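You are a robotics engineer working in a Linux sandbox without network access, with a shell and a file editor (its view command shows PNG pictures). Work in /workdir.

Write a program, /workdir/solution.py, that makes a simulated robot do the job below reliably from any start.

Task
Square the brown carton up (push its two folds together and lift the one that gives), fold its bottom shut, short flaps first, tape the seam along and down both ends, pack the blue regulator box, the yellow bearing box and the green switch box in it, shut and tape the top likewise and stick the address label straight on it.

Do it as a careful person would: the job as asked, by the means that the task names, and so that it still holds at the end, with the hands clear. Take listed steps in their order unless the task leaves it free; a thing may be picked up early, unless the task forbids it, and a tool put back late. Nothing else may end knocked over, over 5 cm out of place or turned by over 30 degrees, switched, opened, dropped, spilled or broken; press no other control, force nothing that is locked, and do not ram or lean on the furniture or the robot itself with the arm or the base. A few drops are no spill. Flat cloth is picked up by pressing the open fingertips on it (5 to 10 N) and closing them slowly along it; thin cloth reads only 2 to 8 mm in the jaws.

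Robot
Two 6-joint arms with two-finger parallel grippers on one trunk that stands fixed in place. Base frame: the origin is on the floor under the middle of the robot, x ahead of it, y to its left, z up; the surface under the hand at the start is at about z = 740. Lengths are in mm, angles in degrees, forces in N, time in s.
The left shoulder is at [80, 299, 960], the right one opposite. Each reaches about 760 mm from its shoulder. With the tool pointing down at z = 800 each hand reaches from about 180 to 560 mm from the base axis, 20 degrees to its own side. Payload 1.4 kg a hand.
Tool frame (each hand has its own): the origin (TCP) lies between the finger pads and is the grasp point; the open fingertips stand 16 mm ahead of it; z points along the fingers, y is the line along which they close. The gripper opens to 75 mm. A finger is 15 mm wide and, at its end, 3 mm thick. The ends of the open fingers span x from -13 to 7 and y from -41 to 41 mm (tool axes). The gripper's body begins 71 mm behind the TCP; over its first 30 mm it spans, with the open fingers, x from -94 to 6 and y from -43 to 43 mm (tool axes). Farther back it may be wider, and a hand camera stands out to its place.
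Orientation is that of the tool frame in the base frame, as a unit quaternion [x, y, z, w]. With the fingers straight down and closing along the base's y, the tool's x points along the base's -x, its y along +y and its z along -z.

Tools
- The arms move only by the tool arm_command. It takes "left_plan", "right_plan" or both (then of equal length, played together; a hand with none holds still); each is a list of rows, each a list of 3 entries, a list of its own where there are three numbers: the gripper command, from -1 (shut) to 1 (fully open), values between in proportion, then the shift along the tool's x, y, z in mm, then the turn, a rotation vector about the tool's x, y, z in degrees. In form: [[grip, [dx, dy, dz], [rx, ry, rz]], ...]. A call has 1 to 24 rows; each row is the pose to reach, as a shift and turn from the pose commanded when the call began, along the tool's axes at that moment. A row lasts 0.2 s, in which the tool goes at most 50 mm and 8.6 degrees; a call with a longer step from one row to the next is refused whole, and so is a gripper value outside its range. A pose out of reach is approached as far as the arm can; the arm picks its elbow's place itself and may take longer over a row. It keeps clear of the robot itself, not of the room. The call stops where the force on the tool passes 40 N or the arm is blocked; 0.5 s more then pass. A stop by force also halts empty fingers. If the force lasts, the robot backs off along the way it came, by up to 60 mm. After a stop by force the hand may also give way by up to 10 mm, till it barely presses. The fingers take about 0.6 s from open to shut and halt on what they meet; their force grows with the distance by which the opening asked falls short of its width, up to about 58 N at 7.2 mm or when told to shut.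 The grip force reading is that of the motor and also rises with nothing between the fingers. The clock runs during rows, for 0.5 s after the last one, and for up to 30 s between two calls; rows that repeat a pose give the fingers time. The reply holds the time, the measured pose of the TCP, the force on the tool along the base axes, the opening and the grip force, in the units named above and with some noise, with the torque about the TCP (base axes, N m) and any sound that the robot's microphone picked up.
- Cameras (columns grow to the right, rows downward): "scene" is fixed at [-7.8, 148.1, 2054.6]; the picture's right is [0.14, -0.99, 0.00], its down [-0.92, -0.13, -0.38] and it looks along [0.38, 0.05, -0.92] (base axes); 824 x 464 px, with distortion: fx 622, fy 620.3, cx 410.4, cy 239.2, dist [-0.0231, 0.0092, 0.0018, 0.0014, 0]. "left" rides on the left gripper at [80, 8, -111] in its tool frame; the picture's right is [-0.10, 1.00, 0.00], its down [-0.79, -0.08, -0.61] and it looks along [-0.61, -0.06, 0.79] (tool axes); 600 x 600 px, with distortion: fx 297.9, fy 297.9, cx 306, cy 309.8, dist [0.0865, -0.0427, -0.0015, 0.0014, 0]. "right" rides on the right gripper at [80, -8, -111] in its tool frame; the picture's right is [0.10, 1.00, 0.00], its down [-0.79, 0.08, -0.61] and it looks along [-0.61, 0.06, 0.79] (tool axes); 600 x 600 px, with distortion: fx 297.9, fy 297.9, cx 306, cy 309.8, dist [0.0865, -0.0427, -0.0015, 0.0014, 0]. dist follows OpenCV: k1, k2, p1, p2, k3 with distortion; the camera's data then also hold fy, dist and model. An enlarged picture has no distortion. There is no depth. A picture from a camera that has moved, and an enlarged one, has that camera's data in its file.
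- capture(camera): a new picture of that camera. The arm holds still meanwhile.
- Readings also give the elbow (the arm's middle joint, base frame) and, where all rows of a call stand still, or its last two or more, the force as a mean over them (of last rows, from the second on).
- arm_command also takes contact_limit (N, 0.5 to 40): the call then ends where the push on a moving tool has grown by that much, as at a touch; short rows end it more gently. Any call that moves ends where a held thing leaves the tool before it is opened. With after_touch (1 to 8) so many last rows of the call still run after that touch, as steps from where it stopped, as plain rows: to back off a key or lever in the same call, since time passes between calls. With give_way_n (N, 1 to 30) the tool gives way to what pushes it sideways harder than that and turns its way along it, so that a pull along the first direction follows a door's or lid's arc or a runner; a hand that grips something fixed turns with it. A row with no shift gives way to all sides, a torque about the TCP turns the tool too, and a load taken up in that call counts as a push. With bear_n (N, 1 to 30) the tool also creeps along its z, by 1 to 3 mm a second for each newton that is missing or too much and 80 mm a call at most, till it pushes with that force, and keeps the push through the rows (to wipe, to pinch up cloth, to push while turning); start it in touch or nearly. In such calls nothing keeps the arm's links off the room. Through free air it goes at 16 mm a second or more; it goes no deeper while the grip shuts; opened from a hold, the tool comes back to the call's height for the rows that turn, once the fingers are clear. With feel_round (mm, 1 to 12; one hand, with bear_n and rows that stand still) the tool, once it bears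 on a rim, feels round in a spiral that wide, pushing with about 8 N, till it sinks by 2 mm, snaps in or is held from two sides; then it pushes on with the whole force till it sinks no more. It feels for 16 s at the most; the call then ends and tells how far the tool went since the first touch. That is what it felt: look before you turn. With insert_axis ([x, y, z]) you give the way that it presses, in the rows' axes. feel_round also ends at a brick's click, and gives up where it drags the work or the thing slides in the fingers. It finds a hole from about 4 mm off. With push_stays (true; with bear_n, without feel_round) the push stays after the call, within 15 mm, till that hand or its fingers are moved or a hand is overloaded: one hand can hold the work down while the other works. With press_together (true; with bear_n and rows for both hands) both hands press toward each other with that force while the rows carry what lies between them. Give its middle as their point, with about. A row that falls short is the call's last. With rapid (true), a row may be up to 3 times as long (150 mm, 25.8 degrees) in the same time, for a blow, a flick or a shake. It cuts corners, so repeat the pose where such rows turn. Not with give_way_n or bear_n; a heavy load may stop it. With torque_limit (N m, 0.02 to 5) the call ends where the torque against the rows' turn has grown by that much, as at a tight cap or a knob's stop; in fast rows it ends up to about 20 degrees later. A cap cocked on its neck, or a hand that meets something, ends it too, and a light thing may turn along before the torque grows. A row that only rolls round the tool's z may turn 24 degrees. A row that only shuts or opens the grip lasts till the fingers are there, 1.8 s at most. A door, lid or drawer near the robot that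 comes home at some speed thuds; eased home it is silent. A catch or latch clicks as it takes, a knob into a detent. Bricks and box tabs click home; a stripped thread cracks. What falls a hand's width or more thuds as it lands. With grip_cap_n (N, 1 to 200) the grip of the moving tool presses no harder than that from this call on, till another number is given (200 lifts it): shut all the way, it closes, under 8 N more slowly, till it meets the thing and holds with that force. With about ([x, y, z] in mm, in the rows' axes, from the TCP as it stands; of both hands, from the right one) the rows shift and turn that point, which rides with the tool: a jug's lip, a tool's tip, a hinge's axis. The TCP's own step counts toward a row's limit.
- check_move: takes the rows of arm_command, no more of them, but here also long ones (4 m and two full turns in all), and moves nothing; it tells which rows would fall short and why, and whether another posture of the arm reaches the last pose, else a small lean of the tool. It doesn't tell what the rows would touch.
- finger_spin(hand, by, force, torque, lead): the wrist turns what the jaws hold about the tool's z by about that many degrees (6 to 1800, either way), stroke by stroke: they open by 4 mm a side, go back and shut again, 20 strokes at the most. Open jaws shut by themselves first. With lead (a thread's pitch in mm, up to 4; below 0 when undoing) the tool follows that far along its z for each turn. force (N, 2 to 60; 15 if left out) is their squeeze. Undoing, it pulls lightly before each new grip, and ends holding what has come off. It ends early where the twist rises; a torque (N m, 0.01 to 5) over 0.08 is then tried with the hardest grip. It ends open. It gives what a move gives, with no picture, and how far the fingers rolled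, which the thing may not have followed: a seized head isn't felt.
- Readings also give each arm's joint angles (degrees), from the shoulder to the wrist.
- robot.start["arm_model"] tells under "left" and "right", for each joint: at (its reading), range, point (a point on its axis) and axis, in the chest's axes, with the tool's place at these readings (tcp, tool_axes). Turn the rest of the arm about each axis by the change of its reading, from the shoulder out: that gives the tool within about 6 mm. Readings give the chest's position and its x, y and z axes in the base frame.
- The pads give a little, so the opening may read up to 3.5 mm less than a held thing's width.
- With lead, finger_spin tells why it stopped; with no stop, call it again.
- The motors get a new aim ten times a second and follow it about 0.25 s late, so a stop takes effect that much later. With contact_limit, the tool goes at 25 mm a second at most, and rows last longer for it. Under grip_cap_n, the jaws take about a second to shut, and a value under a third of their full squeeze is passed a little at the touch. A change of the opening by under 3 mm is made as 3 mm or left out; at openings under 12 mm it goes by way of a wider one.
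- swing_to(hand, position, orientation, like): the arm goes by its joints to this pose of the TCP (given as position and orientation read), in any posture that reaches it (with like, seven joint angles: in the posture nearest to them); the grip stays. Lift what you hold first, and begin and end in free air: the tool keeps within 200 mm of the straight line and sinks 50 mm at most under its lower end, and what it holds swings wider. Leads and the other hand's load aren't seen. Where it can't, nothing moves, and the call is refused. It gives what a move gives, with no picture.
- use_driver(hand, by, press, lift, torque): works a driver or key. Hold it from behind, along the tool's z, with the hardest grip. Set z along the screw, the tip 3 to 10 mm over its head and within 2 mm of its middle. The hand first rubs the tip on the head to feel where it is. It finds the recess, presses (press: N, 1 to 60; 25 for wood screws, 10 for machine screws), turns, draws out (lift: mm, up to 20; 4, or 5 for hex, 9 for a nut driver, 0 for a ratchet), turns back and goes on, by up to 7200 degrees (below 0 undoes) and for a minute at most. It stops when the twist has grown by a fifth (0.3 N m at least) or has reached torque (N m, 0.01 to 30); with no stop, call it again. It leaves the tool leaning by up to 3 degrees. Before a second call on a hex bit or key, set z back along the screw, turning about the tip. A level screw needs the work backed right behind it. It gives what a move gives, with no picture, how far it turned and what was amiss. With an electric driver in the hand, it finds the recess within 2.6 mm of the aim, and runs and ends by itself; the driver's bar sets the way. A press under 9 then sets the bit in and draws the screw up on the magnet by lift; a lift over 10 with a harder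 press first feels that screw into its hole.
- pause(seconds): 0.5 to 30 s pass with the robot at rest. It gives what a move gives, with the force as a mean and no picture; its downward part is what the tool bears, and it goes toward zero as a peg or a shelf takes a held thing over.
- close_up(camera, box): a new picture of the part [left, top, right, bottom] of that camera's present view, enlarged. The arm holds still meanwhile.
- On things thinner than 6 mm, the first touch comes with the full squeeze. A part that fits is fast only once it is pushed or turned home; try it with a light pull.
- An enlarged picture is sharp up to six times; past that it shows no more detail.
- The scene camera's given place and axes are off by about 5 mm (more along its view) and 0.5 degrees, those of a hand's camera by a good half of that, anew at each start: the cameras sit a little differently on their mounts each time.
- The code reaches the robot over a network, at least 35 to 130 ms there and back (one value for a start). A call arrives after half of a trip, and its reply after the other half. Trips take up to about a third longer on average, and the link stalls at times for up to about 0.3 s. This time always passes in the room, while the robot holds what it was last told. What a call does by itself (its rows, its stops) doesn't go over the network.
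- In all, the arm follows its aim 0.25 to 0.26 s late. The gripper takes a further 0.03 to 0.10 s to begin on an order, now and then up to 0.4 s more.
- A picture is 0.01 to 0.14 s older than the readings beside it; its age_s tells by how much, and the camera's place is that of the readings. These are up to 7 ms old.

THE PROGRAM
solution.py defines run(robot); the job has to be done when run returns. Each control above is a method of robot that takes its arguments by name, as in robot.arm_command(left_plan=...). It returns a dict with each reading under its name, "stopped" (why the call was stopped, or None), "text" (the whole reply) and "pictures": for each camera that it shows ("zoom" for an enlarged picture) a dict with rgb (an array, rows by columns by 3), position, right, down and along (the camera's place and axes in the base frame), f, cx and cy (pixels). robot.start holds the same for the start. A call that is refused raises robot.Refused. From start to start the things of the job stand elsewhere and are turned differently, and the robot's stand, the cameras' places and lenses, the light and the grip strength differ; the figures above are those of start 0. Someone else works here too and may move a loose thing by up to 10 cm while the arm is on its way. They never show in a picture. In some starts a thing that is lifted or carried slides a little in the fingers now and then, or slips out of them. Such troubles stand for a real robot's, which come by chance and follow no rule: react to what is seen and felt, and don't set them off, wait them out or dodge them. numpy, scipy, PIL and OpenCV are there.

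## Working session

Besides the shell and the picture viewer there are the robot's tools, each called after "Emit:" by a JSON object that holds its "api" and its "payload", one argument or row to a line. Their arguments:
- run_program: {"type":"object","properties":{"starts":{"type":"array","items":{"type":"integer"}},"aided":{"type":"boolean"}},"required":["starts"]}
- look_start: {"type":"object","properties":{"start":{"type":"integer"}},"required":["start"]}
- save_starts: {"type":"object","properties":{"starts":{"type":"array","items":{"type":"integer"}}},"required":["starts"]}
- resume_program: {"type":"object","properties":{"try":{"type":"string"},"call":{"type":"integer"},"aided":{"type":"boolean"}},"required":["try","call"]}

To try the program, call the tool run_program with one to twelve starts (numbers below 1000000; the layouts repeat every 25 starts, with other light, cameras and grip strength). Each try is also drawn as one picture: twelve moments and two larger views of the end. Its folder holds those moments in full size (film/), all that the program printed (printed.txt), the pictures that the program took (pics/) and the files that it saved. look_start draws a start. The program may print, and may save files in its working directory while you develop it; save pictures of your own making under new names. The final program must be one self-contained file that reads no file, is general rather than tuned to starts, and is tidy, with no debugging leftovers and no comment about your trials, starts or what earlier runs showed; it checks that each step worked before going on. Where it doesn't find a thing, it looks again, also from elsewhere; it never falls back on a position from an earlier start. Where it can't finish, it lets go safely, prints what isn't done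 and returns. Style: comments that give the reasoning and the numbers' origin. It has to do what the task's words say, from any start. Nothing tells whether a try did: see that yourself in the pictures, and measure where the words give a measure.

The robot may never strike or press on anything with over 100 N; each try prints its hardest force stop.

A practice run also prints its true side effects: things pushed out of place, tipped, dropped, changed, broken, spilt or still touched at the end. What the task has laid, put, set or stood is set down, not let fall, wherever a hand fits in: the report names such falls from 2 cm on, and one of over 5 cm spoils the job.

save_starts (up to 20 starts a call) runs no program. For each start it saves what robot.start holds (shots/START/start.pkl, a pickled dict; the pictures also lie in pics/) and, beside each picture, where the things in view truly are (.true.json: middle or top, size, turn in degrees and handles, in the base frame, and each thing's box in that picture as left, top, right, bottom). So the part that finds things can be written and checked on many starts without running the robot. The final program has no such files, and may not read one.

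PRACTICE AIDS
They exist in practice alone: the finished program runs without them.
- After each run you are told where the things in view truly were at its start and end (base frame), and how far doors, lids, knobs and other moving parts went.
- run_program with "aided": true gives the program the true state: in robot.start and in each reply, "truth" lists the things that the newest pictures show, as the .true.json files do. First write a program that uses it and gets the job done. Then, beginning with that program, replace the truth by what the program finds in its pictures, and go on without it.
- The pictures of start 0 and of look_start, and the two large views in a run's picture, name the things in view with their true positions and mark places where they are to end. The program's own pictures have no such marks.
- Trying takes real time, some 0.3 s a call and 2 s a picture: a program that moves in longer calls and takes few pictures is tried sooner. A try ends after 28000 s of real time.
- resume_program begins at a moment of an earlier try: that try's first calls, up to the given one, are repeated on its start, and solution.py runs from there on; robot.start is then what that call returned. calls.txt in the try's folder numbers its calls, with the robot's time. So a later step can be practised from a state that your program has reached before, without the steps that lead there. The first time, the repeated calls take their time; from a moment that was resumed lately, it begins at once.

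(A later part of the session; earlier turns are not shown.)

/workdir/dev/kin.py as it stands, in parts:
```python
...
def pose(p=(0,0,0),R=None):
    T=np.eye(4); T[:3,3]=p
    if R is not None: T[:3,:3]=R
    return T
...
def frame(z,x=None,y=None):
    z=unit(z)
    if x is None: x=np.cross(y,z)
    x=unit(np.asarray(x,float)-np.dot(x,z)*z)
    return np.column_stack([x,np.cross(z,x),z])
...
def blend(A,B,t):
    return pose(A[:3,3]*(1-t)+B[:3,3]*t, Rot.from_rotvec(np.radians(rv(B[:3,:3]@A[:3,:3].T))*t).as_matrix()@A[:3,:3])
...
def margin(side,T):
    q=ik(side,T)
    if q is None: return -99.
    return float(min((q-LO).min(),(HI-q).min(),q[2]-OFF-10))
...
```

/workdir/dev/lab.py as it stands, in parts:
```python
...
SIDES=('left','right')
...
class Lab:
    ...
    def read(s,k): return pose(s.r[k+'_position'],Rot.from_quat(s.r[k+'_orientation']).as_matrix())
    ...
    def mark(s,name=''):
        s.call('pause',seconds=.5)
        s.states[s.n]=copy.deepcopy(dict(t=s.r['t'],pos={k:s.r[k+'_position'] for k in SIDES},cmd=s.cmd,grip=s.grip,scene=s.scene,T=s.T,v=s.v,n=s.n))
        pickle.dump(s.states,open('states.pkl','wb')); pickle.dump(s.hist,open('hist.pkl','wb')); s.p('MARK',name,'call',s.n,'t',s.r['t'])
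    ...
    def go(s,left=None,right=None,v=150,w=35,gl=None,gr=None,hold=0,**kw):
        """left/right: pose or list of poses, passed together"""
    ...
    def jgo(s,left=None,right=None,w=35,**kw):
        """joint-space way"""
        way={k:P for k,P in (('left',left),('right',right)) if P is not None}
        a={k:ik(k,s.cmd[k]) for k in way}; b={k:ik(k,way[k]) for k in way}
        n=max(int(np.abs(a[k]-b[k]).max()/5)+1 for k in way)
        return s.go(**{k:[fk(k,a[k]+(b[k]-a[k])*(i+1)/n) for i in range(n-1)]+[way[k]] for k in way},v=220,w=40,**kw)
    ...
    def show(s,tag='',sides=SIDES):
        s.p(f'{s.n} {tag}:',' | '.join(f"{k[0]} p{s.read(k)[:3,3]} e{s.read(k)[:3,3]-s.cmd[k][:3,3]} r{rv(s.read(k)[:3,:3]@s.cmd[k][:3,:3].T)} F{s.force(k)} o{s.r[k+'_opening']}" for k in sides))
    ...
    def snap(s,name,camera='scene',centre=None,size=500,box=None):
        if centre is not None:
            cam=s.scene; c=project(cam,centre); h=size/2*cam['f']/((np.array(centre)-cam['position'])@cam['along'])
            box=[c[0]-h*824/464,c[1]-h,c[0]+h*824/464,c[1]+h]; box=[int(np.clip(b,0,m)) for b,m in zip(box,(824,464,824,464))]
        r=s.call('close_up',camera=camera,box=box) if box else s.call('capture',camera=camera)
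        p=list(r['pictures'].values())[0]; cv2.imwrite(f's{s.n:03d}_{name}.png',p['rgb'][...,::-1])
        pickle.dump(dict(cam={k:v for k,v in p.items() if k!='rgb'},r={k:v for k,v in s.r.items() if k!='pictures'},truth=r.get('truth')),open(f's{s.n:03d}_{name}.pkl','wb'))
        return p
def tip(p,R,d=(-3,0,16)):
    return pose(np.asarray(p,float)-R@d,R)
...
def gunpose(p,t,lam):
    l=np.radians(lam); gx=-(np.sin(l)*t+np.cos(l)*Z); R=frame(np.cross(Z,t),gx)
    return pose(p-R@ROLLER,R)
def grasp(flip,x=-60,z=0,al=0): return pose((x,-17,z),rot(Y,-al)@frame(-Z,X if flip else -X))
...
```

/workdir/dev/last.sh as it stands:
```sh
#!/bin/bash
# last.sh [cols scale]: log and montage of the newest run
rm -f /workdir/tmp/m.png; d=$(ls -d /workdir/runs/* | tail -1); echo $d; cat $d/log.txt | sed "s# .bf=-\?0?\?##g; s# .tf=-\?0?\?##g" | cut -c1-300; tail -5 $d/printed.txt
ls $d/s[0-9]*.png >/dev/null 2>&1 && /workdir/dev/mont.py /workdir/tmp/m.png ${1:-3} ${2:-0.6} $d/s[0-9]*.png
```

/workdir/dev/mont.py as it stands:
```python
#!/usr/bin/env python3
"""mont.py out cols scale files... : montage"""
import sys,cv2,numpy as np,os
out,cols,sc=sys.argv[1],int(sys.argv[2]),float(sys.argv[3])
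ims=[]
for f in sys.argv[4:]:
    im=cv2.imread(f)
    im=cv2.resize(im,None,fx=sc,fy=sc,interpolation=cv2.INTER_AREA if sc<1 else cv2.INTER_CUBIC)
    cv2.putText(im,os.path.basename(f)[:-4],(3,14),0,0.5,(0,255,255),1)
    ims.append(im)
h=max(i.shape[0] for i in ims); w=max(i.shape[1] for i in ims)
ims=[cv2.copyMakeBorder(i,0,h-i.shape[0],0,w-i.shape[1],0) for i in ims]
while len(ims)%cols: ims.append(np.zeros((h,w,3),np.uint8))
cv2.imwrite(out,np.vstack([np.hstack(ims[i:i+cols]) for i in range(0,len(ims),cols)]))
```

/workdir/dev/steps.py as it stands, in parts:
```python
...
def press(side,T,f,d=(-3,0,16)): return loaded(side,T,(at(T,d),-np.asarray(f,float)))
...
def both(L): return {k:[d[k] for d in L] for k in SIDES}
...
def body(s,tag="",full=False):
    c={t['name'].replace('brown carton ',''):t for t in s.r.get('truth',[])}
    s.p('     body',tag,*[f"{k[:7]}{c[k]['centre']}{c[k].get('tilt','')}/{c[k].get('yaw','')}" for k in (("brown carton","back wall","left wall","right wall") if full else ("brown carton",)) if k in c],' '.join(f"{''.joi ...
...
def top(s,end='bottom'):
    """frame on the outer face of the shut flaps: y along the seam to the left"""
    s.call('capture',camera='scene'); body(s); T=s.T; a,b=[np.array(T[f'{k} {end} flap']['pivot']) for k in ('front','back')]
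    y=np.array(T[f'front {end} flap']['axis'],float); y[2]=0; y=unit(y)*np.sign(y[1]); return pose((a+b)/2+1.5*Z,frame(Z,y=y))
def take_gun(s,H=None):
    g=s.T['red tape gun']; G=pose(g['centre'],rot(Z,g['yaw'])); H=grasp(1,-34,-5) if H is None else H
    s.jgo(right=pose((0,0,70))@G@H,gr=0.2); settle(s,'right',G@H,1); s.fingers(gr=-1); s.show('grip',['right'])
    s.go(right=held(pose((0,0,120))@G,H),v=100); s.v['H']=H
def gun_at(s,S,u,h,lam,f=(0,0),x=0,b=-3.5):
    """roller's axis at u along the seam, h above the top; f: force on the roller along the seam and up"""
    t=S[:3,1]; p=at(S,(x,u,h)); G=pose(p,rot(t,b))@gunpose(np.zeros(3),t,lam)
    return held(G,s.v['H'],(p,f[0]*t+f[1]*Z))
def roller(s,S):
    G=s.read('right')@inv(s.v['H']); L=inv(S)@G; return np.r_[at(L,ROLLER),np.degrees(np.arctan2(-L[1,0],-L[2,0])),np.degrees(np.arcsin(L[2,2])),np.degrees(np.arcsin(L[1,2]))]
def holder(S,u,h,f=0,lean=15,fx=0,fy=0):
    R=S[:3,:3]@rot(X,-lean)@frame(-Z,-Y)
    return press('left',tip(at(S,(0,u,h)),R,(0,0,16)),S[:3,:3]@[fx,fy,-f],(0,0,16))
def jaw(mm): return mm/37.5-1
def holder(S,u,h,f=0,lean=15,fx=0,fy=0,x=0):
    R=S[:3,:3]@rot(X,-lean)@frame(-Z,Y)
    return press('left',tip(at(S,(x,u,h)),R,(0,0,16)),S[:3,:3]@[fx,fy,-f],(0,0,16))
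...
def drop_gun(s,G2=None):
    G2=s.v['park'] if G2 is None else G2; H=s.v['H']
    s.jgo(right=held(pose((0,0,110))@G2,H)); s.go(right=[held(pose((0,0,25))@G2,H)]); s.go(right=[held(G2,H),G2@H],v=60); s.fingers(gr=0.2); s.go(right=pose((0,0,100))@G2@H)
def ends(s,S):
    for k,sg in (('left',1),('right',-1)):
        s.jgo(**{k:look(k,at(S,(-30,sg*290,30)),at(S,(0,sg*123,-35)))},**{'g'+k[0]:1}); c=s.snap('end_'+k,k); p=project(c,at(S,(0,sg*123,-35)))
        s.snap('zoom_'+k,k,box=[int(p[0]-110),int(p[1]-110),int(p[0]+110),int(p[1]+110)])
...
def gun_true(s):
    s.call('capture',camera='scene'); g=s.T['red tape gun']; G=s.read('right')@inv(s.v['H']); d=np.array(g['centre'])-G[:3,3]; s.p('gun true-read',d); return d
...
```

```bash
cd /workdir; cat > dev/t_place.py <<'EOF'
from steps import *
def seg(a,b,r,n=6): return [np.r_[a+(b-a)*t,r] for t in np.linspace(0,1,n)]
def arm(side,T):
    q=ik(side,T)
    if q is None: return None
    T,S,E,P,W=fk(side,q,True)
    L=seg(S,E,45)+seg(E,P,40)+seg(P,W,38,3)+seg(W,at(T,(-44,0,-100)),35,3)+[np.r_[at(T,p),r] for p,r in (((-3,0,5),12),((-15,0,-25),25),((-30,0,-55),38),((-20,20,-80),28),((-20,-20,-80),28),((-70,20,-80),28),((-70,-20,-80),28),((80,0,-125),18),((40,0,-125),10))]
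    return np.array(L)
def gunballs(G): return np.array(seg(at(G,(-145,-17,0)),at(G,(-21,-17,0)),19)+[np.r_[at(G,p),r] for p,r in (((39,9,0),45),((39,9,-15),35),((39,45,-10),22),((10,-20,-15),25),((90,-25,-12),22),((135,-45,-10),22))])
def clear(A,B): return (np.linalg.norm(A[:,None,:3]-B[None,:,:3],axis=2)-A[:,None,3]-B[None,:,3]).min()
def plate(A): return (np.hypot(np.maximum(A[6:,0]-150,0),np.maximum(A[6:,2]-920,0))-A[6:,3]).min()
def side_hold(S,u,x,lean,az,f):
    R=S[:3,:3]@rot(Z,az)@rot(X,-lean)@frame(-Z,Y)
    return press('left',tip(at(S,(x,u,0)),R,(-5,0,16)),-f*Z,(-5,0,16))
class O: pass
s=O()
P=[(-165,-55,-12),(-135,-65,-12),(-135,0,-12),(-100,12,0),(0,12,20),(100,12,45),(138,10,50),(138,-68,50),(138,-68,25),(165,-68,25),(165,40,20)]
if __name__=='__main__':
 for al in (0,8):
  s.v={'H':pose((-5,0,0))@grasp(1,-34,-5,al)}
  print('al',al,' columns: right margin, plate, wrist x, left margin, arm-arm')
  for yaw in (30,40,50,60):
    for x in (430,470,510):
        row=[]
        for y in (-200,-150,-100,-50):
            m=[];pl=[];best=None;wx=[]
            for z in (928,842):
                S=pose((x,y,z),rot(Z,yaw)); m+=[margin('right',gun_at(s,S,*a)) for a in P]
            if min(m)<-50: row.append('   --                |'); continue
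            RR={}
            for z in (928,842):
                S=pose((x,y,z),rot(Z,yaw)); RR[z]=[]
                for u,h,lam in P[4:]:
                    G=gunpose(at(S,(0,u,h)),S[:3,1],lam); A=arm('right',G@s.v['H']); pl.append(plate(A)); RR[z].append(np.r_[A,gunballs(G)]); wx.append((A[11:18,0]).min())
            for u,lean,az in [(u,l,a) for u in (20,70) for l in (25,40) for a in (-30,-60,-80)]:
                c=[];ml=[]
                for z in (928,842):
                    S=pose((x,y,z),rot(Z,yaw)); A=arm('left',side_hold(S,u,72,lean,az,0)); ml.append(margin('left',side_hold(S,u,72,lean,az,12)))
                    c.append(-99 if A is None else min(clear(A,B) for B in RR[z]))
                sc=min(min(c),3*min(ml))
                if best is None or sc>best[0]: best=(sc,min(ml),min(c),u,lean,az)
            row.append(f'{min(m):4.0f}{min(pl):4.0f}{min(wx):4.0f}{best[1]:4.0f}{best[2]:4.0f} {best[3:]}|')
        print(yaw,x,*row)
EOF
cd dev; python3 t_place.py
```

```text
al 0  columns: right margin, plate, wrist x, left margin, arm-arm
30 430  -17 -16 124  26 -16 (70, 40, -30)|   -8 -16 127  31 -34 (70, 40, -30)|    0 -16 129  32 -34 (70, 40, -30)|    2 -16 131  19 -37 (70, 25, -30)|
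30 470  -14 -15 155 -99 -99 (20, 25, -30)|   -6 -14 159  18 -32 (70, 40, -30)|    2 -13 162  23 -48 (70, 40, -30)|    7 -12 165  15 -42 (20, 40, -30)|
30 510  -11   5 187 -99 -99 (20, 25, -30)|   -3   9 192 -99 -99 (20, 25, -30)|    4  12 196 -99 -99 (20, 25, -30)|   12  15 199  10 -42 (70, 40, -30)|
40 430  -29 -16 101  12   7 (20, 40, -30)|  -18 -16 105  11   6 (70, 40, -60)|   -9 -16 107  43  -1 (70, 40, -30)|   -1 -16 109  42  -8 (70, 40, -30)|
40 470  -26 -16 130  27  -1 (70, 40, -30)|  -16 -16 135  35  -1 (70, 40, -30)|   -8 -16 139  37 -14 (70, 40, -30)|    0 -16 141  36 -23 (70, 40, -30)|
40 510  -22 -14 161 -99 -99 (20, 25, -30)|  -14 -11 167  19  -5 (70, 40, -30)|   -6  -8 171  29 -29 (70, 40, -30)|    2  -6 175  29 -44 (70, 40, -30)|
50 430    --                |  -32 -16  90  13  17 (20, 40, -60)|  -20 -16  93  20  17 (20, 40, -60)|  -11 -16  95  21  14 (20, 40, -60)|
50 470  -45 -16 111   4   7 (20, 40, -30)|  -29 -16 118  32   7 (20, 40, -30)|  -19 -16 122  39   7 (20, 40, -30)|  -10 -16 126  19   6 (70, 40, -60)|
50 510  -37 -16 140  24  -1 (70, 40, -30)|  -25 -16 148  38  -1 (70, 40, -30)|  -16 -16 153  25   7 (20, 40, -30)|   -8 -15 158   8   2 (70, 40, -60)|
60 430    --                |    --                |  -35 -28  85  33  17 (20, 40, -60)|  -22 -28  88  33  17 (20, 40, -60)|
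60 470    --                |  -49 -16 106  14  17 (20, 40, -60)|  -32 -16 113  25  17 (20, 40, -60)|  -21 -16 117  26  17 (20, 40, -60)|
60 510    --                |  -41 -16 134  26   7 (20, 40, -30)|  -28 -16 142  40   7 (20, 40, -30)|  -18 -16 148  13  17 (20, 40, -60)|
al 8  columns: right margin, plate, wrist x, left margin, arm-arm
30 430    1   1 124  26 -16 (70, 40, -30)|    9   1 127  31 -34 (70, 40, -30)|   16   1 129  32 -34 (70, 40, -30)|   22   1 130  19 -40 (70, 25, -30)|
30 470    2   8 155 -99 -99 (20, 25, -30)|    9   9 159  18 -32 (70, 40, -30)|   17  10 162  23 -48 (70, 40, -30)|   25  11 164  15 -50 (20, 40, -30)|
30 510    4  20 188 -99 -99 (20, 25, -30)|   11  23 192 -99 -99 (20, 25, -30)|   18  26 196 -99 -99 (20, 25, -30)|   26  28 199  10 -52 (70, 40, -30)|
40 430   -9   1  99  12   7 (20, 40, -30)|   -1   1 102  11   6 (70, 40, -60)|    7   1 104  43  -1 (70, 40, -30)|   14   1 105  42  -8 (70, 40, -30)|
40 470   -8   1 128  27  -1 (70, 40, -30)|   -1   1 133  35  -1 (70, 40, -30)|    7   1 136  37 -14 (70, 40, -30)|   14   1 138  36 -23 (70, 40, -30)|
40 510   -7   7 159 -99 -99 (20, 25, -30)|    1   9 164  19  -5 (70, 40, -30)|    8  10 168  29 -29 (70, 40, -30)|   15  12 171  29 -44 (70, 40, -30)|
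50 430  -23 -17  82  33   7 (20, 40, -30)|  -12 -17  85  13  17 (20, 40, -60)|   -3 -17  87  20  17 (20, 40, -60)|    4 -17  89  21  14 (20, 40, -60)|
50 470  -22   1 108   4   7 (20, 40, -30)|  -11   1 114  32   7 (20, 40, -30)|   -3   1 117  39   7 (20, 40, -30)|    4   1 120  19   6 (70, 40, -60)|
50 510  -18   5 137  24  -1 (70, 40, -30)|  -10   5 144  38  -1 (70, 40, -30)|   -2   6 149  25   7 (20, 40, -30)|    5   6 152   8   2 (70, 40, -60)|
60 430    --                |  -28 -28  76  31  17 (20, 40, -60)|  -15 -28  79  33  17 (20, 40, -60)|   -6 -28  81  33  17 (20, 40, -60)|
60 470    --                |  -26   1 101  14  17 (20, 40, -60)|  -14   1 107  25  17 (20, 40, -60)|   -6   1 110  26  17 (20, 40, -60)|
60 510    --                |    --                |    --                |   -5   4 141  13  17 (20, 40, -60)|
```

```bash
cd /workdir; cat > dev/t_place2.py <<'EOF'
from t_place import *
import itertools
s.v={'H':pose((-5,0,0))@grasp(1,-34,-5,8)}
def hold2(S,u,x,lean,az,roll,f):
    R=S[:3,:3]@rot(Z,az)@rot(X,-lean)@frame(-Z,Y)@rot(Z,roll)
    return press('left',tip(at(S,(x,u,0)),R,(-3,0,16)),-f*Z,(-3,0,16))
for lam in (50,60):
  Q=[(110,12,lam),(138,10,lam),(138,-68,lam),(138,-68,30)]
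  print('lam',lam)
  for yaw in (15,25,35,45):
    for x in (420,470):
        row=[]
        for y in (-120,-60,0):
            m=[margin('right',gun_at(s,pose((x,y,z),rot(Z,yaw)),*a)) for z in (928,842) for a in P[:3]+Q]
            if min(m)<-5: row.append('   --                              |'); continue
            RR={}
            for z in (928,842):
                S=pose((x,y,z),rot(Z,yaw)); RR[z]=np.concatenate([np.r_[arm('right',G@s.v['H']),gunballs(G)] for G in [gunpose(at(S,(0,u,h)),S[:3,1],l) for u,h,l in Q]])
            res=[]
            for z in (928,842):
              best=(-999,)
              for u,xs,lean,az in itertools.product((-40,10,60),(65,),(5,20,35),(-20,-60,-100)):
                S=pose((x,y,z),rot(Z,yaw)); A=arm('left',hold2(S,u,xs,lean,az,0,0))
                if A is None: continue
                ml=margin('left',hold2(S,u,xs,lean,az,0,12)); c=clear(A,RR[z]); sc=min(c,4*ml)
                if sc>best[0]: best=(round(sc),u,lean,az)
              res.append(best)
            row.append(f'{min(m):3.0f} {res}|')
        print(yaw,x,*row)
EOF
cd dev; time python3 t_place2.py
```

```text
lam 50
15 420  16 [(-51, 60, 35, -20), (-9, 60, 35, -20)]|  15 [(-53, 60, 35, -20), (-22, 60, 35, -20)]|  14 [(-63, 60, 20, -60), (-33, 60, 35, -20)]|Traceback (most recent call last):
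  File "/workdir/dev/t_place2.py", line 18, in <module>
    S=pose((x,y,z),rot(Z,yaw)); RR[z]=np.concatenate([np.r_[arm('right',G@s.v['H']),gunballs(G)] for G in [gunpose(at(S,(0,u,h)),S[:3,1],l) for u,h,l in Q]])
                                                      ~~~~~^^^^^^^^^^^^^^^^^^^^^^^^^^^^^^^^^^^^^
    res = self.concatenate(tuple(objs), axis=axis)
ValueError: all the input arrays must have same number of dimensions, but the array at index 0 has 1 dimension(s) and the array at index 1 has 2 dimension(s)

real	0m1.219s
user	0m1.157s
sys	0m0.152s
```

```bash
cd /workdir/dev; sed -i 's/^            RR={}$/            RR={}\n            if any(ik("right",gunpose(at(pose((x,y,z),rot(Z,yaw)),(0,u,h)),rot(Z,yaw)@Y,l)@s.v["H"]) is None for z in (928,842) for u,h,l in Q): row.append("  -- |"); continue/' t_place2.py; time python3 t_place2.py
```

```text
lam 50
15 420  16 [(-51, 60, 35, -20), (-9, 60, 35, -20)]|  15 [(-53, 60, 35, -20), (-22, 60, 35, -20)]|  14 [(-63, 60, 20, -60), (-33, 60, 35, -20)]|
15 470  19 [(-999,), (-58, 60, 35, -20)]|  18 [(-999,), (-40, 60, 35, -20)]|   -- |
25 420  18 [(-30, 60, 35, -20), (4, 60, 35, -20)]|  19 [(-30, 60, 35, -20), (4, 60, 35, -20)]|  18 [(-33, 60, 35, -20), (-18, 60, 35, -20)]|
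25 470  19 [(-46, 60, 35, -20), (-12, 60, 35, -20)]|  23 [(-57, 60, 35, -20), (1, 60, 35, -20)]|  22 [(-51, 60, 35, -20), (-18, 60, 35, -20)]|
35 420   9 [(-21, 60, 35, -20), (4, 60, 35, -20)]|  18 [(-18, 60, 35, -20), (7, 10, 35, -20)]|  23 [(-11, 60, 35, -20), (2, 60, 35, -20)]|
35 470   9 [(-49, 60, 35, -20), (1, 60, 35, -20)]|  18 [(-29, 60, 35, -20), (4, 60, 35, -20)]|  27 [(-26, 60, 35, -20), (4, 60, 35, -20)]|
45 420  -1 [(18, 60, 35, -60), (24, 10, 35, -20)]|   8 [(4, 60, 35, -20), (10, 10, 35, -20)]|  17 [(-6, 60, 35, -20), (4, 60, 35, -20)]|
45 470  -1 [(0, 60, 35, -20), (15, 60, 35, -60)]|   8 [(-12, 60, 35, -20), (4, 60, 35, -20)]|  17 [(-16, 60, 35, -20), (6, 60, 20, -20)]|
lam 60
15 420  16 [(-50, 60, 35, -20), (-3, 60, 35, -20)]|  15 [(-57, 60, 35, -20), (-21, 60, 35, -20)]|   -- |
15 470  19 [(-999,), (-43, 60, 35, -20)]|  18 [(-999,), (-27, 60, 35, -20)]|    --                              |
25 420  15 [(-14, 60, 35, -20), (4, 60, 35, -20)]|  19 [(-21, 60, 35, -20), (4, 60, 35, -20)]|  18 [(-53, 60, 35, -20), (-28, 60, 35, -20)]|
25 470  16 [(-54, 60, 35, -20), (3, 60, 35, -20)]|  23 [(-38, 60, 35, -20), (4, 60, 35, -20)]|  22 [(-56, 60, 35, -20), (-21, 60, 35, -20)]|
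35 420   4 [(0, 60, 35, -20), (4, 60, 35, -20)]|  14 [(-2, 60, 35, -20), (5, 10, 35, -20)]|  23 [(-26, 60, 35, -20), (-4, 60, 35, -20)]|
35 470   4 [(-18, 60, 35, -20), (4, 60, 35, -20)]|  15 [(-6, 60, 35, -20), (4, 60, 35, -20)]|  26 [(-21, 60, 35, -20), (4, 60, 35, -20)]|
45 420    --                              |   3 [(4, 60, 35, -20), (4, 60, 35, -20)]|  13 [(-16, 60, 35, -20), (-4, 60, 35, -20)]|
45 470    --                              |   3 [(2, 60, 35, -20), (5, 10, 35, -20)]|  13 [(1, 60, 35, -20), (8, 10, 35, -20)]|
real	0m6.118s
user	0m6.227s
sys	0m0.096s
```

```bash
cd /workdir
cat > dev/t_clamp2.py <<'EOF'
from steps import *
def cl(side,K,half,beta,psi,f):
    sg=1 if side=='right' else -1
    T=K@tip((0,-sg*half,0),rot(Y,psi)@rot(X,sg*beta)@DOWN); return press(side,T,K[:3,1]*sg*f)
for c in ((400,0),(420,-30)):
 for half in (123.5,88):
  for beta in (20,30):
   for side in SIDES:
    row=[]
    for yaw in (-50,-25,0,25,50):
        best=max((min(margin(side,cl(side,pose((*c,z),rot(Z,yaw)),half+g,beta,psi,f)) for z,g,f in ((905,0,4),(820,0,5),(960,25,0))),psi) for psi in range(-70,1,10))
        row.append(f'{best[0]:4.0f}@{best[1]:<4d}')
    print(c,half,beta,side,*row)
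class O: pass
s=O()
for al in (5,10,15):
  s.v={'H':pose((-5,0,0))@grasp(1,-34,-5,al)}
  P=[(-165,-55,-12),(-135,-65,-12),(-135,0,-12),(-100,12,0),(0,12,5),(100,12,5),(145,10,5),(145,-20,5),(150,60,5)]
  print('al',al)
  for yaw in (-10,0,10,25,45):
        row=[]
        for x in (380,410,440):
            for y in (-60,-30,0,30,60):
                m=[margin('right',gun_at(s,pose((x,y,z),rot(Z,yaw)),*a)) for z in (928,842) for a in P]; row.append(f'{min(m):3.0f}/{np.argmin(m):<2d}')
            row.append('|')
        print(f'{yaw:4d}',*row)
EOF
cd dev; python3 t_clamp2.py
```

```text
(400, 0) 123.5 20 left   39@-50    54@-40    44@-30    40@-20    33@0   
(400, 0) 123.5 20 right   33@0      40@-20    44@-30    54@-40    39@-50 
(400, 0) 123.5 30 left   28@-50    46@-40    45@-20    40@0      30@-30 
(400, 0) 123.5 30 right   30@-30    40@0      45@-20    46@-40    28@-50 
(400, 0) 88 20 left   41@-50    52@-40    47@-30    45@-20    32@0   
(400, 0) 88 20 right   32@0      45@-20    47@-30    52@-40    41@-50 
(400, 0) 88 30 left   32@-50    49@-40    47@-20    44@-10    32@0   
(400, 0) 88 30 right   32@0      44@-10    47@-20    49@-40    32@-50 
(420, -30) 123.5 20 left   41@-50    57@-40    51@-30    45@-20    30@0   
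(420, -30) 123.5 20 right   36@-10    41@-20    46@-30    53@-40    37@-50 
(420, -30) 123.5 30 left   26@-50    48@-40    48@-30    45@-10    31@0   
(420, -30) 123.5 30 right   29@0      41@-10    45@-30    43@-40    23@-60 
(420, -30) 88 20 left   43@-50    59@-40    54@-30    50@-30    30@0   
(420, -30) 88 20 right   37@-10    45@-20    49@-30    55@-40    39@-50 
(420, -30) 88 30 left   33@-50    51@-40    51@-30    50@-10    32@-30 
(420, -30) 88 30 right   37@0      46@-10    46@-30    46@-40    28@-50 
al 5
 -10  -7/10  -6/9   -3/9    0/9  -99/8  |  -3/9   -2/9    1/9  -99/8  -99/8  |   2/9    4/9    6/9  -99/8  -99/6  |
   0  -3/10  -1/10   0/9    2/9    6/9  |   3/10   4/9    5/10   5/10   6/10 |   5/10   5/10   5/10   6/10 -99/8  |
  10   5/10   5/10   4/10   5/10   5/10 |   5/10   5/10   5/10   5/10   6/10 |   6/10   6/10   7/10   7/10   8/10 |
  25   8/10   7/10   7/10   7/10   8/10 |  10/10  10/10   9/10  10/10  10/10 |  13/10  12/10  12/10  12/10  13/10 |
  45  18/10  18/10  17/10  17/10  18/10 |  22/10  21/10  21/10  21/10  21/10 |  25/10  25/10  24/10  24/10  25/10 |
al 10
 -10  -2/10  -1/9  -99/8  -99/8  -99/6  |   1/9    2/9  -99/8  -99/6  -99/6  |   6/9    7/9  -99/8  -99/6  -99/6  |
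   0   1/10   2/10   4/9    6/9  -99/8  |   7/10   8/10   9/9    9/8  -99/8  |  13/10  14/10  15/9   -5/8  -99/8  |
  10   8/10   9/10  10/10  12/10  14/9  |  15/10  15/10  16/10  18/10  19/10 |  19/10  19/10  19/10  19/10  13/8  |
  25  22/10  21/10  20/10  20/10  20/10 |  23/10  22/10  22/10  21/10  22/10 |  25/10  24/10  24/10  24/10  24/10 |
  45  26/16  31/16  30/10  29/10  29/10 |  28/16  34/16  33/10  32/10  32/10 |  32/16  37/16  37/10  36/10  36/10 |
al 15
 -10   2/10 -99/8  -99/6  -99/6  -99/5  |   6/10 -99/8  -99/6  -99/6  -99/5  |   9/8  -99/8  -99/6  -99/6  -99/5  |
   0   5/10   6/10   8/9  -99/8  -99/6  |  10/10  11/10   8/8  -99/8  -99/6  |  16/10  17/10  -4/8  -99/8  -99/6  |
  10  12/10  13/10  14/10  16/10  -0/8  |  18/10  19/10  19/10  21/10 -99/8  |  25/10  25/10  26/10  15/8  -99/8  |
  25  27/10  27/10  27/10  28/10  30/10 |  34/10  33/10  34/10  33/10  33/10 |  37/10  36/10  35/10  35/10  34/8  |
  45  30/16  35/16  41/13  41/10  41/10 |  33/16  37/9   41/9   44/10  44/10 |  34/9   37/9   41/0   45/9   47/10 |
```

```bash
cd /workdir; cat >> dev/steps.py <<'EOF'
def clamp(K,gap,f,psi=None,beta=25,dz=0,fz=0,half=123.5):
    out={}; yaw=np.degrees(np.arctan2(K[1,0],K[0,0]))
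    for k,sg in (('left',-1),('right',1)):
        p=np.interp(sg*yaw,[-50,0,50],[-8,-30,-50]) if psi is None else psi
        d=(-3,3*sg,16); T=pose((0,0,dz))@K@tip((0,-sg*(half+gap),0),rot(Y,p)@rot(X,sg*beta)@DOWN,d)
        out[k]=press(k,T,K[:3,1]*sg*f+fz*Z,d)
    return out
def slide(s,K,K2,half=123.5,f=3.5):
    c=lambda K,gap,f,dz=0: clamp(K,gap,f,dz=dz,half=half)
    s.jgo(**c(K,25,0,75),gl=-1,gr=-1); s.go(**c(K,20,0)); s.go(**both([c(K,0,0),c(K,0,f)]),v=50); s.show('clamped')
    s.go(**both([c(blend(K,K2,t),0,f) for t in np.linspace(0,1,10)[1:]]),v=100,w=30); s.show('slid'); s.go(**c(K2,20,0),v=80); s.go(**c(K2,25,0,75))
def gstep(s,S,tag,L,v=40,pic=False):
    s.go(right=[gun_at(s,S,*a) for a in L],v=v); s.show(tag,['right']); s.p('      roller',roller(s,S))
    if pic: s.snap(tag,centre=at(S,(0,0,-20)),size=360); body(s)
def fix_H(s):
    d=gun_true(s); s.v['H']=pose(-(s.read('right')@inv(s.v['H']))[:3,:3].T@d)@s.v['H']
def stroke(s,S,end='bottom',F=4.5):
    step=lambda *a: gstep(s,S,*a)
    step('near',[(-160,-65,-12)],80)
    step('touch',[(-135,-65,-12),(-135,-65,-12,(-F,0))],30)
    step('up',[(-135,-15,-12,(-F,0))],40)
    step('over',[(-134,0,-10,(-F*.7,1)),(-125,10,-5,(-1,4)),(-105,11,0,(0,6)),(-30,11,5,(0,6))],40)
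    s.go(left=[holder(S,80,0,0),holder(S,100,50,0)],v=60)
    s.jgo(left=pose((330,420,1000),rot(Z,20)@FWD)); S=top(s,end)
    step('end',[(105,11,5,(0,6))],60)
    step('edge',[(140,11,5,(0,3))],40)
    for f in (2,5,8): step('cut',[(142,-12,5,(0,f))],40)
    step('off',[(145,40,5),(0,70,0)],80,True)
EOF
cat > solution.py <<'EOF'
import sys; sys.path.insert(0,'/workdir/dev')
from steps import *
def run(robot):
    s=Lab(robot); S=top(s)
    stroke(s,S); drop_gun(s); s.mark('stroke1')
    S=top(s); D=pose((0,0,-22)); c=np.array([415,-10,S[2,3]])
    slide(s,S@D,pose(c,rot(Z,-55))@D); S=top(s); s.p(S)
    slide(s,S@pose(R=rot(Z,90))@D,pose(c,rot(Z,-55))@D,88); S=top(s); s.p(S); s.mark('turned')
    s.go(right=pose((400,-300,1000),FWD))
    s.jgo(left=holder(S,80,50),gl=jaw(60)); s.go(left=[holder(S,80,0),holder(S,80,0,16)],v=60)
    take_gun(s,grasp(1,-34,-5,10)); S=top(s); s.jgo(right=gun_at(s,S,-175,20,-12)); fix_H(s); s.mark('ready')
    stroke(s,S); drop_gun(s); S=top(s); s.mark('stroke2')
    slide(s,S@D,pose(c,rot(Z,0))@D); S=top(s); s.p(S); s.mark('taped'); ends(s,S)
EOF
```

```text
(no output)
```

Emit:
{"api": "resume_program", "payload": {
  "try": "047_start0",
  "call": 172,
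  "aided": true
}}

```text
start 0: the program crashed; ended at 309 s after 9 calls; force stops 0; side effects: tape gun is still touched; picture: runs/049_start0/film.png
truly, at the start (base frame, mm): blue regulator box middle [582.0, 418.0, 760.0], turned 102.0 degrees; brown carton inside top [410.0, 175.0, 828.0], turned -90.0 degrees; yellow bearing box middle [358.0, 490.0, 755.0], turned -133.0 degrees; green switch box middle [677.0, 339.0, 757.0], turned 87.0 degrees; address label middle [690.0, -60.0, 815.0], turned -90.0 degrees; brown carton back bottom flap middle [361.0, 5.0, 752.0], turned to 0.0 degrees (shut 90.0, open 0.0); brown carton back wall middle [455.0, 5.0, 752.0], turned to 178.0 degrees (shut 90.0, open 0.0); brown carton left bottom flap middle [365.0, 210.0, 749.0], turned to 0.0 degrees (shut 90.0, open 0.0); brown carton front bottom flap middle [361.0, 175.0, 742.0], turned to 0.0 degrees (shut 90.0, open 0.0); brown carton left wall middle [455.0, 210.0, 749.0], turned to 2.0 degrees (shut 90.0, open 0.0); brown carton back top flap middle [549.0, 5.0, 752.0], turned to 0.0 degrees (shut 90.0, open 0.0); red tape gun middle [499.0, -246.0, 769.0], turned 10.0 degrees; brown carton left top flap middle [545.0, 210.0, 749.0], turned to 0.0 degrees (shut 90.0, open 0.0); brown carton front top flap middle [549.0, 175.0, 742.0], turned to 0.0 degrees (shut 90.0, open 0.0)
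truly, at the end (base frame, mm): brown carton middle [344.0, 292.0, 876.0], turned -90.0 degrees; blue regulator box middle [582.0, 418.0, 760.0], turned 102.0 degrees; green switch box middle [677.0, 339.0, 757.0], turned 87.0 degrees; address label middle [690.0, -60.0, 815.0], turned -90.0 degrees; red tape gun middle [418.0, 137.0, 1051.0], turned -106.0 degrees; brown carton left bottom flap middle [429.0, 368.0, 924.0], turned to 89.0 degrees (shut 90.0, open 0.0); brown carton front bottom flap middle [379.0, 292.0, 953.0], turned to 53.4 degrees (shut 90.0, open 0.0); brown carton left wall middle [430.0, 411.0, 876.0], turned to 87.7 degrees (shut 90.0, open 0.0); brown carton right bottom flap middle [433.0, 211.0, 924.0], turned to 88.9 degrees (shut 90.0, open 0.0); brown carton back bottom flap middle [483.0, 286.0, 953.0], turned to 53.0 degrees (shut 90.0, open 0.0); brown carton left top flap middle [430.0, 411.0, 787.0], turned to -0.0 degrees (shut 90.0, open 0.0); brown carton back wall middle [518.0, 287.0, 876.0], turned to 92.3 degrees (shut 90.0, open 0.0); brown carton front top flap middle [345.0, 292.0, 783.0], turned to 1.2 degrees (shut 90.0, open 0.0); brown carton right top flap middle [431.0, 167.0, 787.0], turned to 0.0 degrees (shut 90.0, open 0.0); brown carton back top flap middle [517.0, 287.0, 783.0], turned to 0.2 degrees (shut 90.0, open 0.0); boxed table fan middle [505.0, 725.0, 820.0], turned -90.0 degrees
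truly, parts that move: brown carton back bottom flap turns from 90 (shut) to 0 (open) degrees: 0 at the start, 0 to 90.3 on the way, 53 at the end; brown carton back wall turns from 90 (shut) to 0 (open) degrees: 178 at the start, 90.2 to 178 on the way, 92.3 at the end; brown carton left bottom flap turns from 90 (shut) to 0 (open) degrees: 0 at the start, 0 to 90.1 on the way, 89 at the end; brown carton front bottom flap turns from 90 (shut) to 0 (open) degrees: 0 at the start, 0 to 90.3 on the way, 53.4 at the end; brown carton left wall turns from 90 (shut) to 0 (open) degrees: 2 at the start, 2 to 89.8 on the way, 87.7 at the end; brown carton back top flap turns from 90 (shut) to 0 (open) degrees: 0 at the start, 0 to 1.2 on the way, 0.2 at the end; brown carton left top flap turns from 90 (shut) to 0 (open) degrees: 0 at the start, 0 to 0 on the way, -0 at the end; brown carton front top flap turns from 90 (shut) to 0 (open) degrees: 0 at the start, 0 to 2.8 on the way, 1.2 at the end
Traceback (most recent call last):
  File "solution.py", line 5, in run
    stroke(s,S); drop_gun(s); s.mark('stroke1')
    ~~~~~~^^^^^
  File "/workdir/dev/steps.py", line 283, in stroke
    step('edge',[(140,11,5,(0,3))],40)
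    ~~~~^^^^^^^^^^^^^^^^^^^^^^^^^^^^^^
  File "/workdir/dev/steps.py", line 275, in <lambda>
    step=lambda *a: gstep(s,S,*a)
                    ~~~~~^^^^^^^^
  File "/workdir/dev/steps.py", line 270, in gstep
    s.go(right=[gun_at(s,S,*a) for a in L],v=v); s.show(tag,['right']); s.p('      roller',roller(s,S))
    ~~~~^^^^^^^^^^^^^^^^^^^^^^^^^^^^^^^^^^^^^^^
  File "/workdir/dev/lab.py", line 85, in go
    if min(mg)<0: i=int(np.argmin(mg)); s.p('   margin',k,round(min(mg)),paths[k][i][:3,3],ik(k,paths[k][i])); s.check(min(mg)>-2)
                                                                                                               ~~~~~~~^^^^^^^^^^^^
  File "/workdir/dev/lab.py", line 34, in check
    if not ok: raise RuntimeError('abort')
               ^^^^^^^^^^^^^^^^^^^^^^^^^^^
RuntimeError: abort
```

```bash
cd /workdir; dev/last.sh 3 0.7 | grep -v "^ \[\|^\[\[" 
```

```text
/workdir/runs/049_start0
resumed from /workdir/runs/047_start0/states.pkl 172
     body  brown c[336.0, -68.0, 876.0]90/-73.0 bbf=90 fbf=90 lbf=90 rbf=90 btf=1 ftf=1 bw=90 lw=90 rw=90
174 near: r p[ 484.7 -259.7 1054.4] e[ -6.5   0.8 -31.6] r[0.7 6.9 0.2] F[ 0.8 -0.3 -2.2] o21.7
      roller [   4.5 -160.2  -53.2  -11.7   -5.1   -0.3]
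175 touch: r p[ 479.9 -238.3 1050.3] e[  6.5 -28.1 -27.7] r[-5.6  2.8 -6.3] F[ 4.3 -5.1 -3.8] o21.7
      roller [   6.7 -139.2  -57.6  -11.4   -5.1    0.2]
   !! 176 heard: rip, rip
176 up: r p[ 477.3 -238.1 1091.5] e[  6.1 -27.9 -38.1] r[-5.9  4.1 -6.4] F[ 0.3 -4.7 -8.2] o21.7
      roller [   0.8 -138.   -16.4  -11.5   -4.     0.3]
177 over: r p[ 428.6 -130.7 1078. ] e[ -0.8 -44.9 -36. ] r[-15.    3.8  -5.9] F[ -0.5 -10.   -5.8] o22.0
      roller [ -53.9 -123.6  -34.1   20.4    6.8    6.5]
   !! 178 heard: snap
     body  brown c[329.0, 81.0, 876.0]90/-92.0 bbf=53 fbf=53 lbf=89 rbf=89 bw=92 lw=88 rw=88
181 end: r p[ 412.6  167.7 1093.5] e[ -4.9   1.3 -22.7] r[-3.7  2.   1.7] F[ -3.6 -12.   -6.8] o21.7
      roller [-15.6  78.3 -25.2  12.8  -0.3  -2.3]
   margin right -99 [ 419.1  202.8 1130.1] None
                                                                                                               ~~~~~~~^^^^^^^^^^^^
  File "/workdir/dev/lab.py", line 34, in check
    if not ok: raise RuntimeError('abort')
               ^^^^^^^^^^^^^^^^^^^^^^^^^^^
RuntimeError: abort
```

View /workdir/tmp/m.png

```text
The path /workdir/tmp/m.png does not exist. Please provide a valid path.
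```

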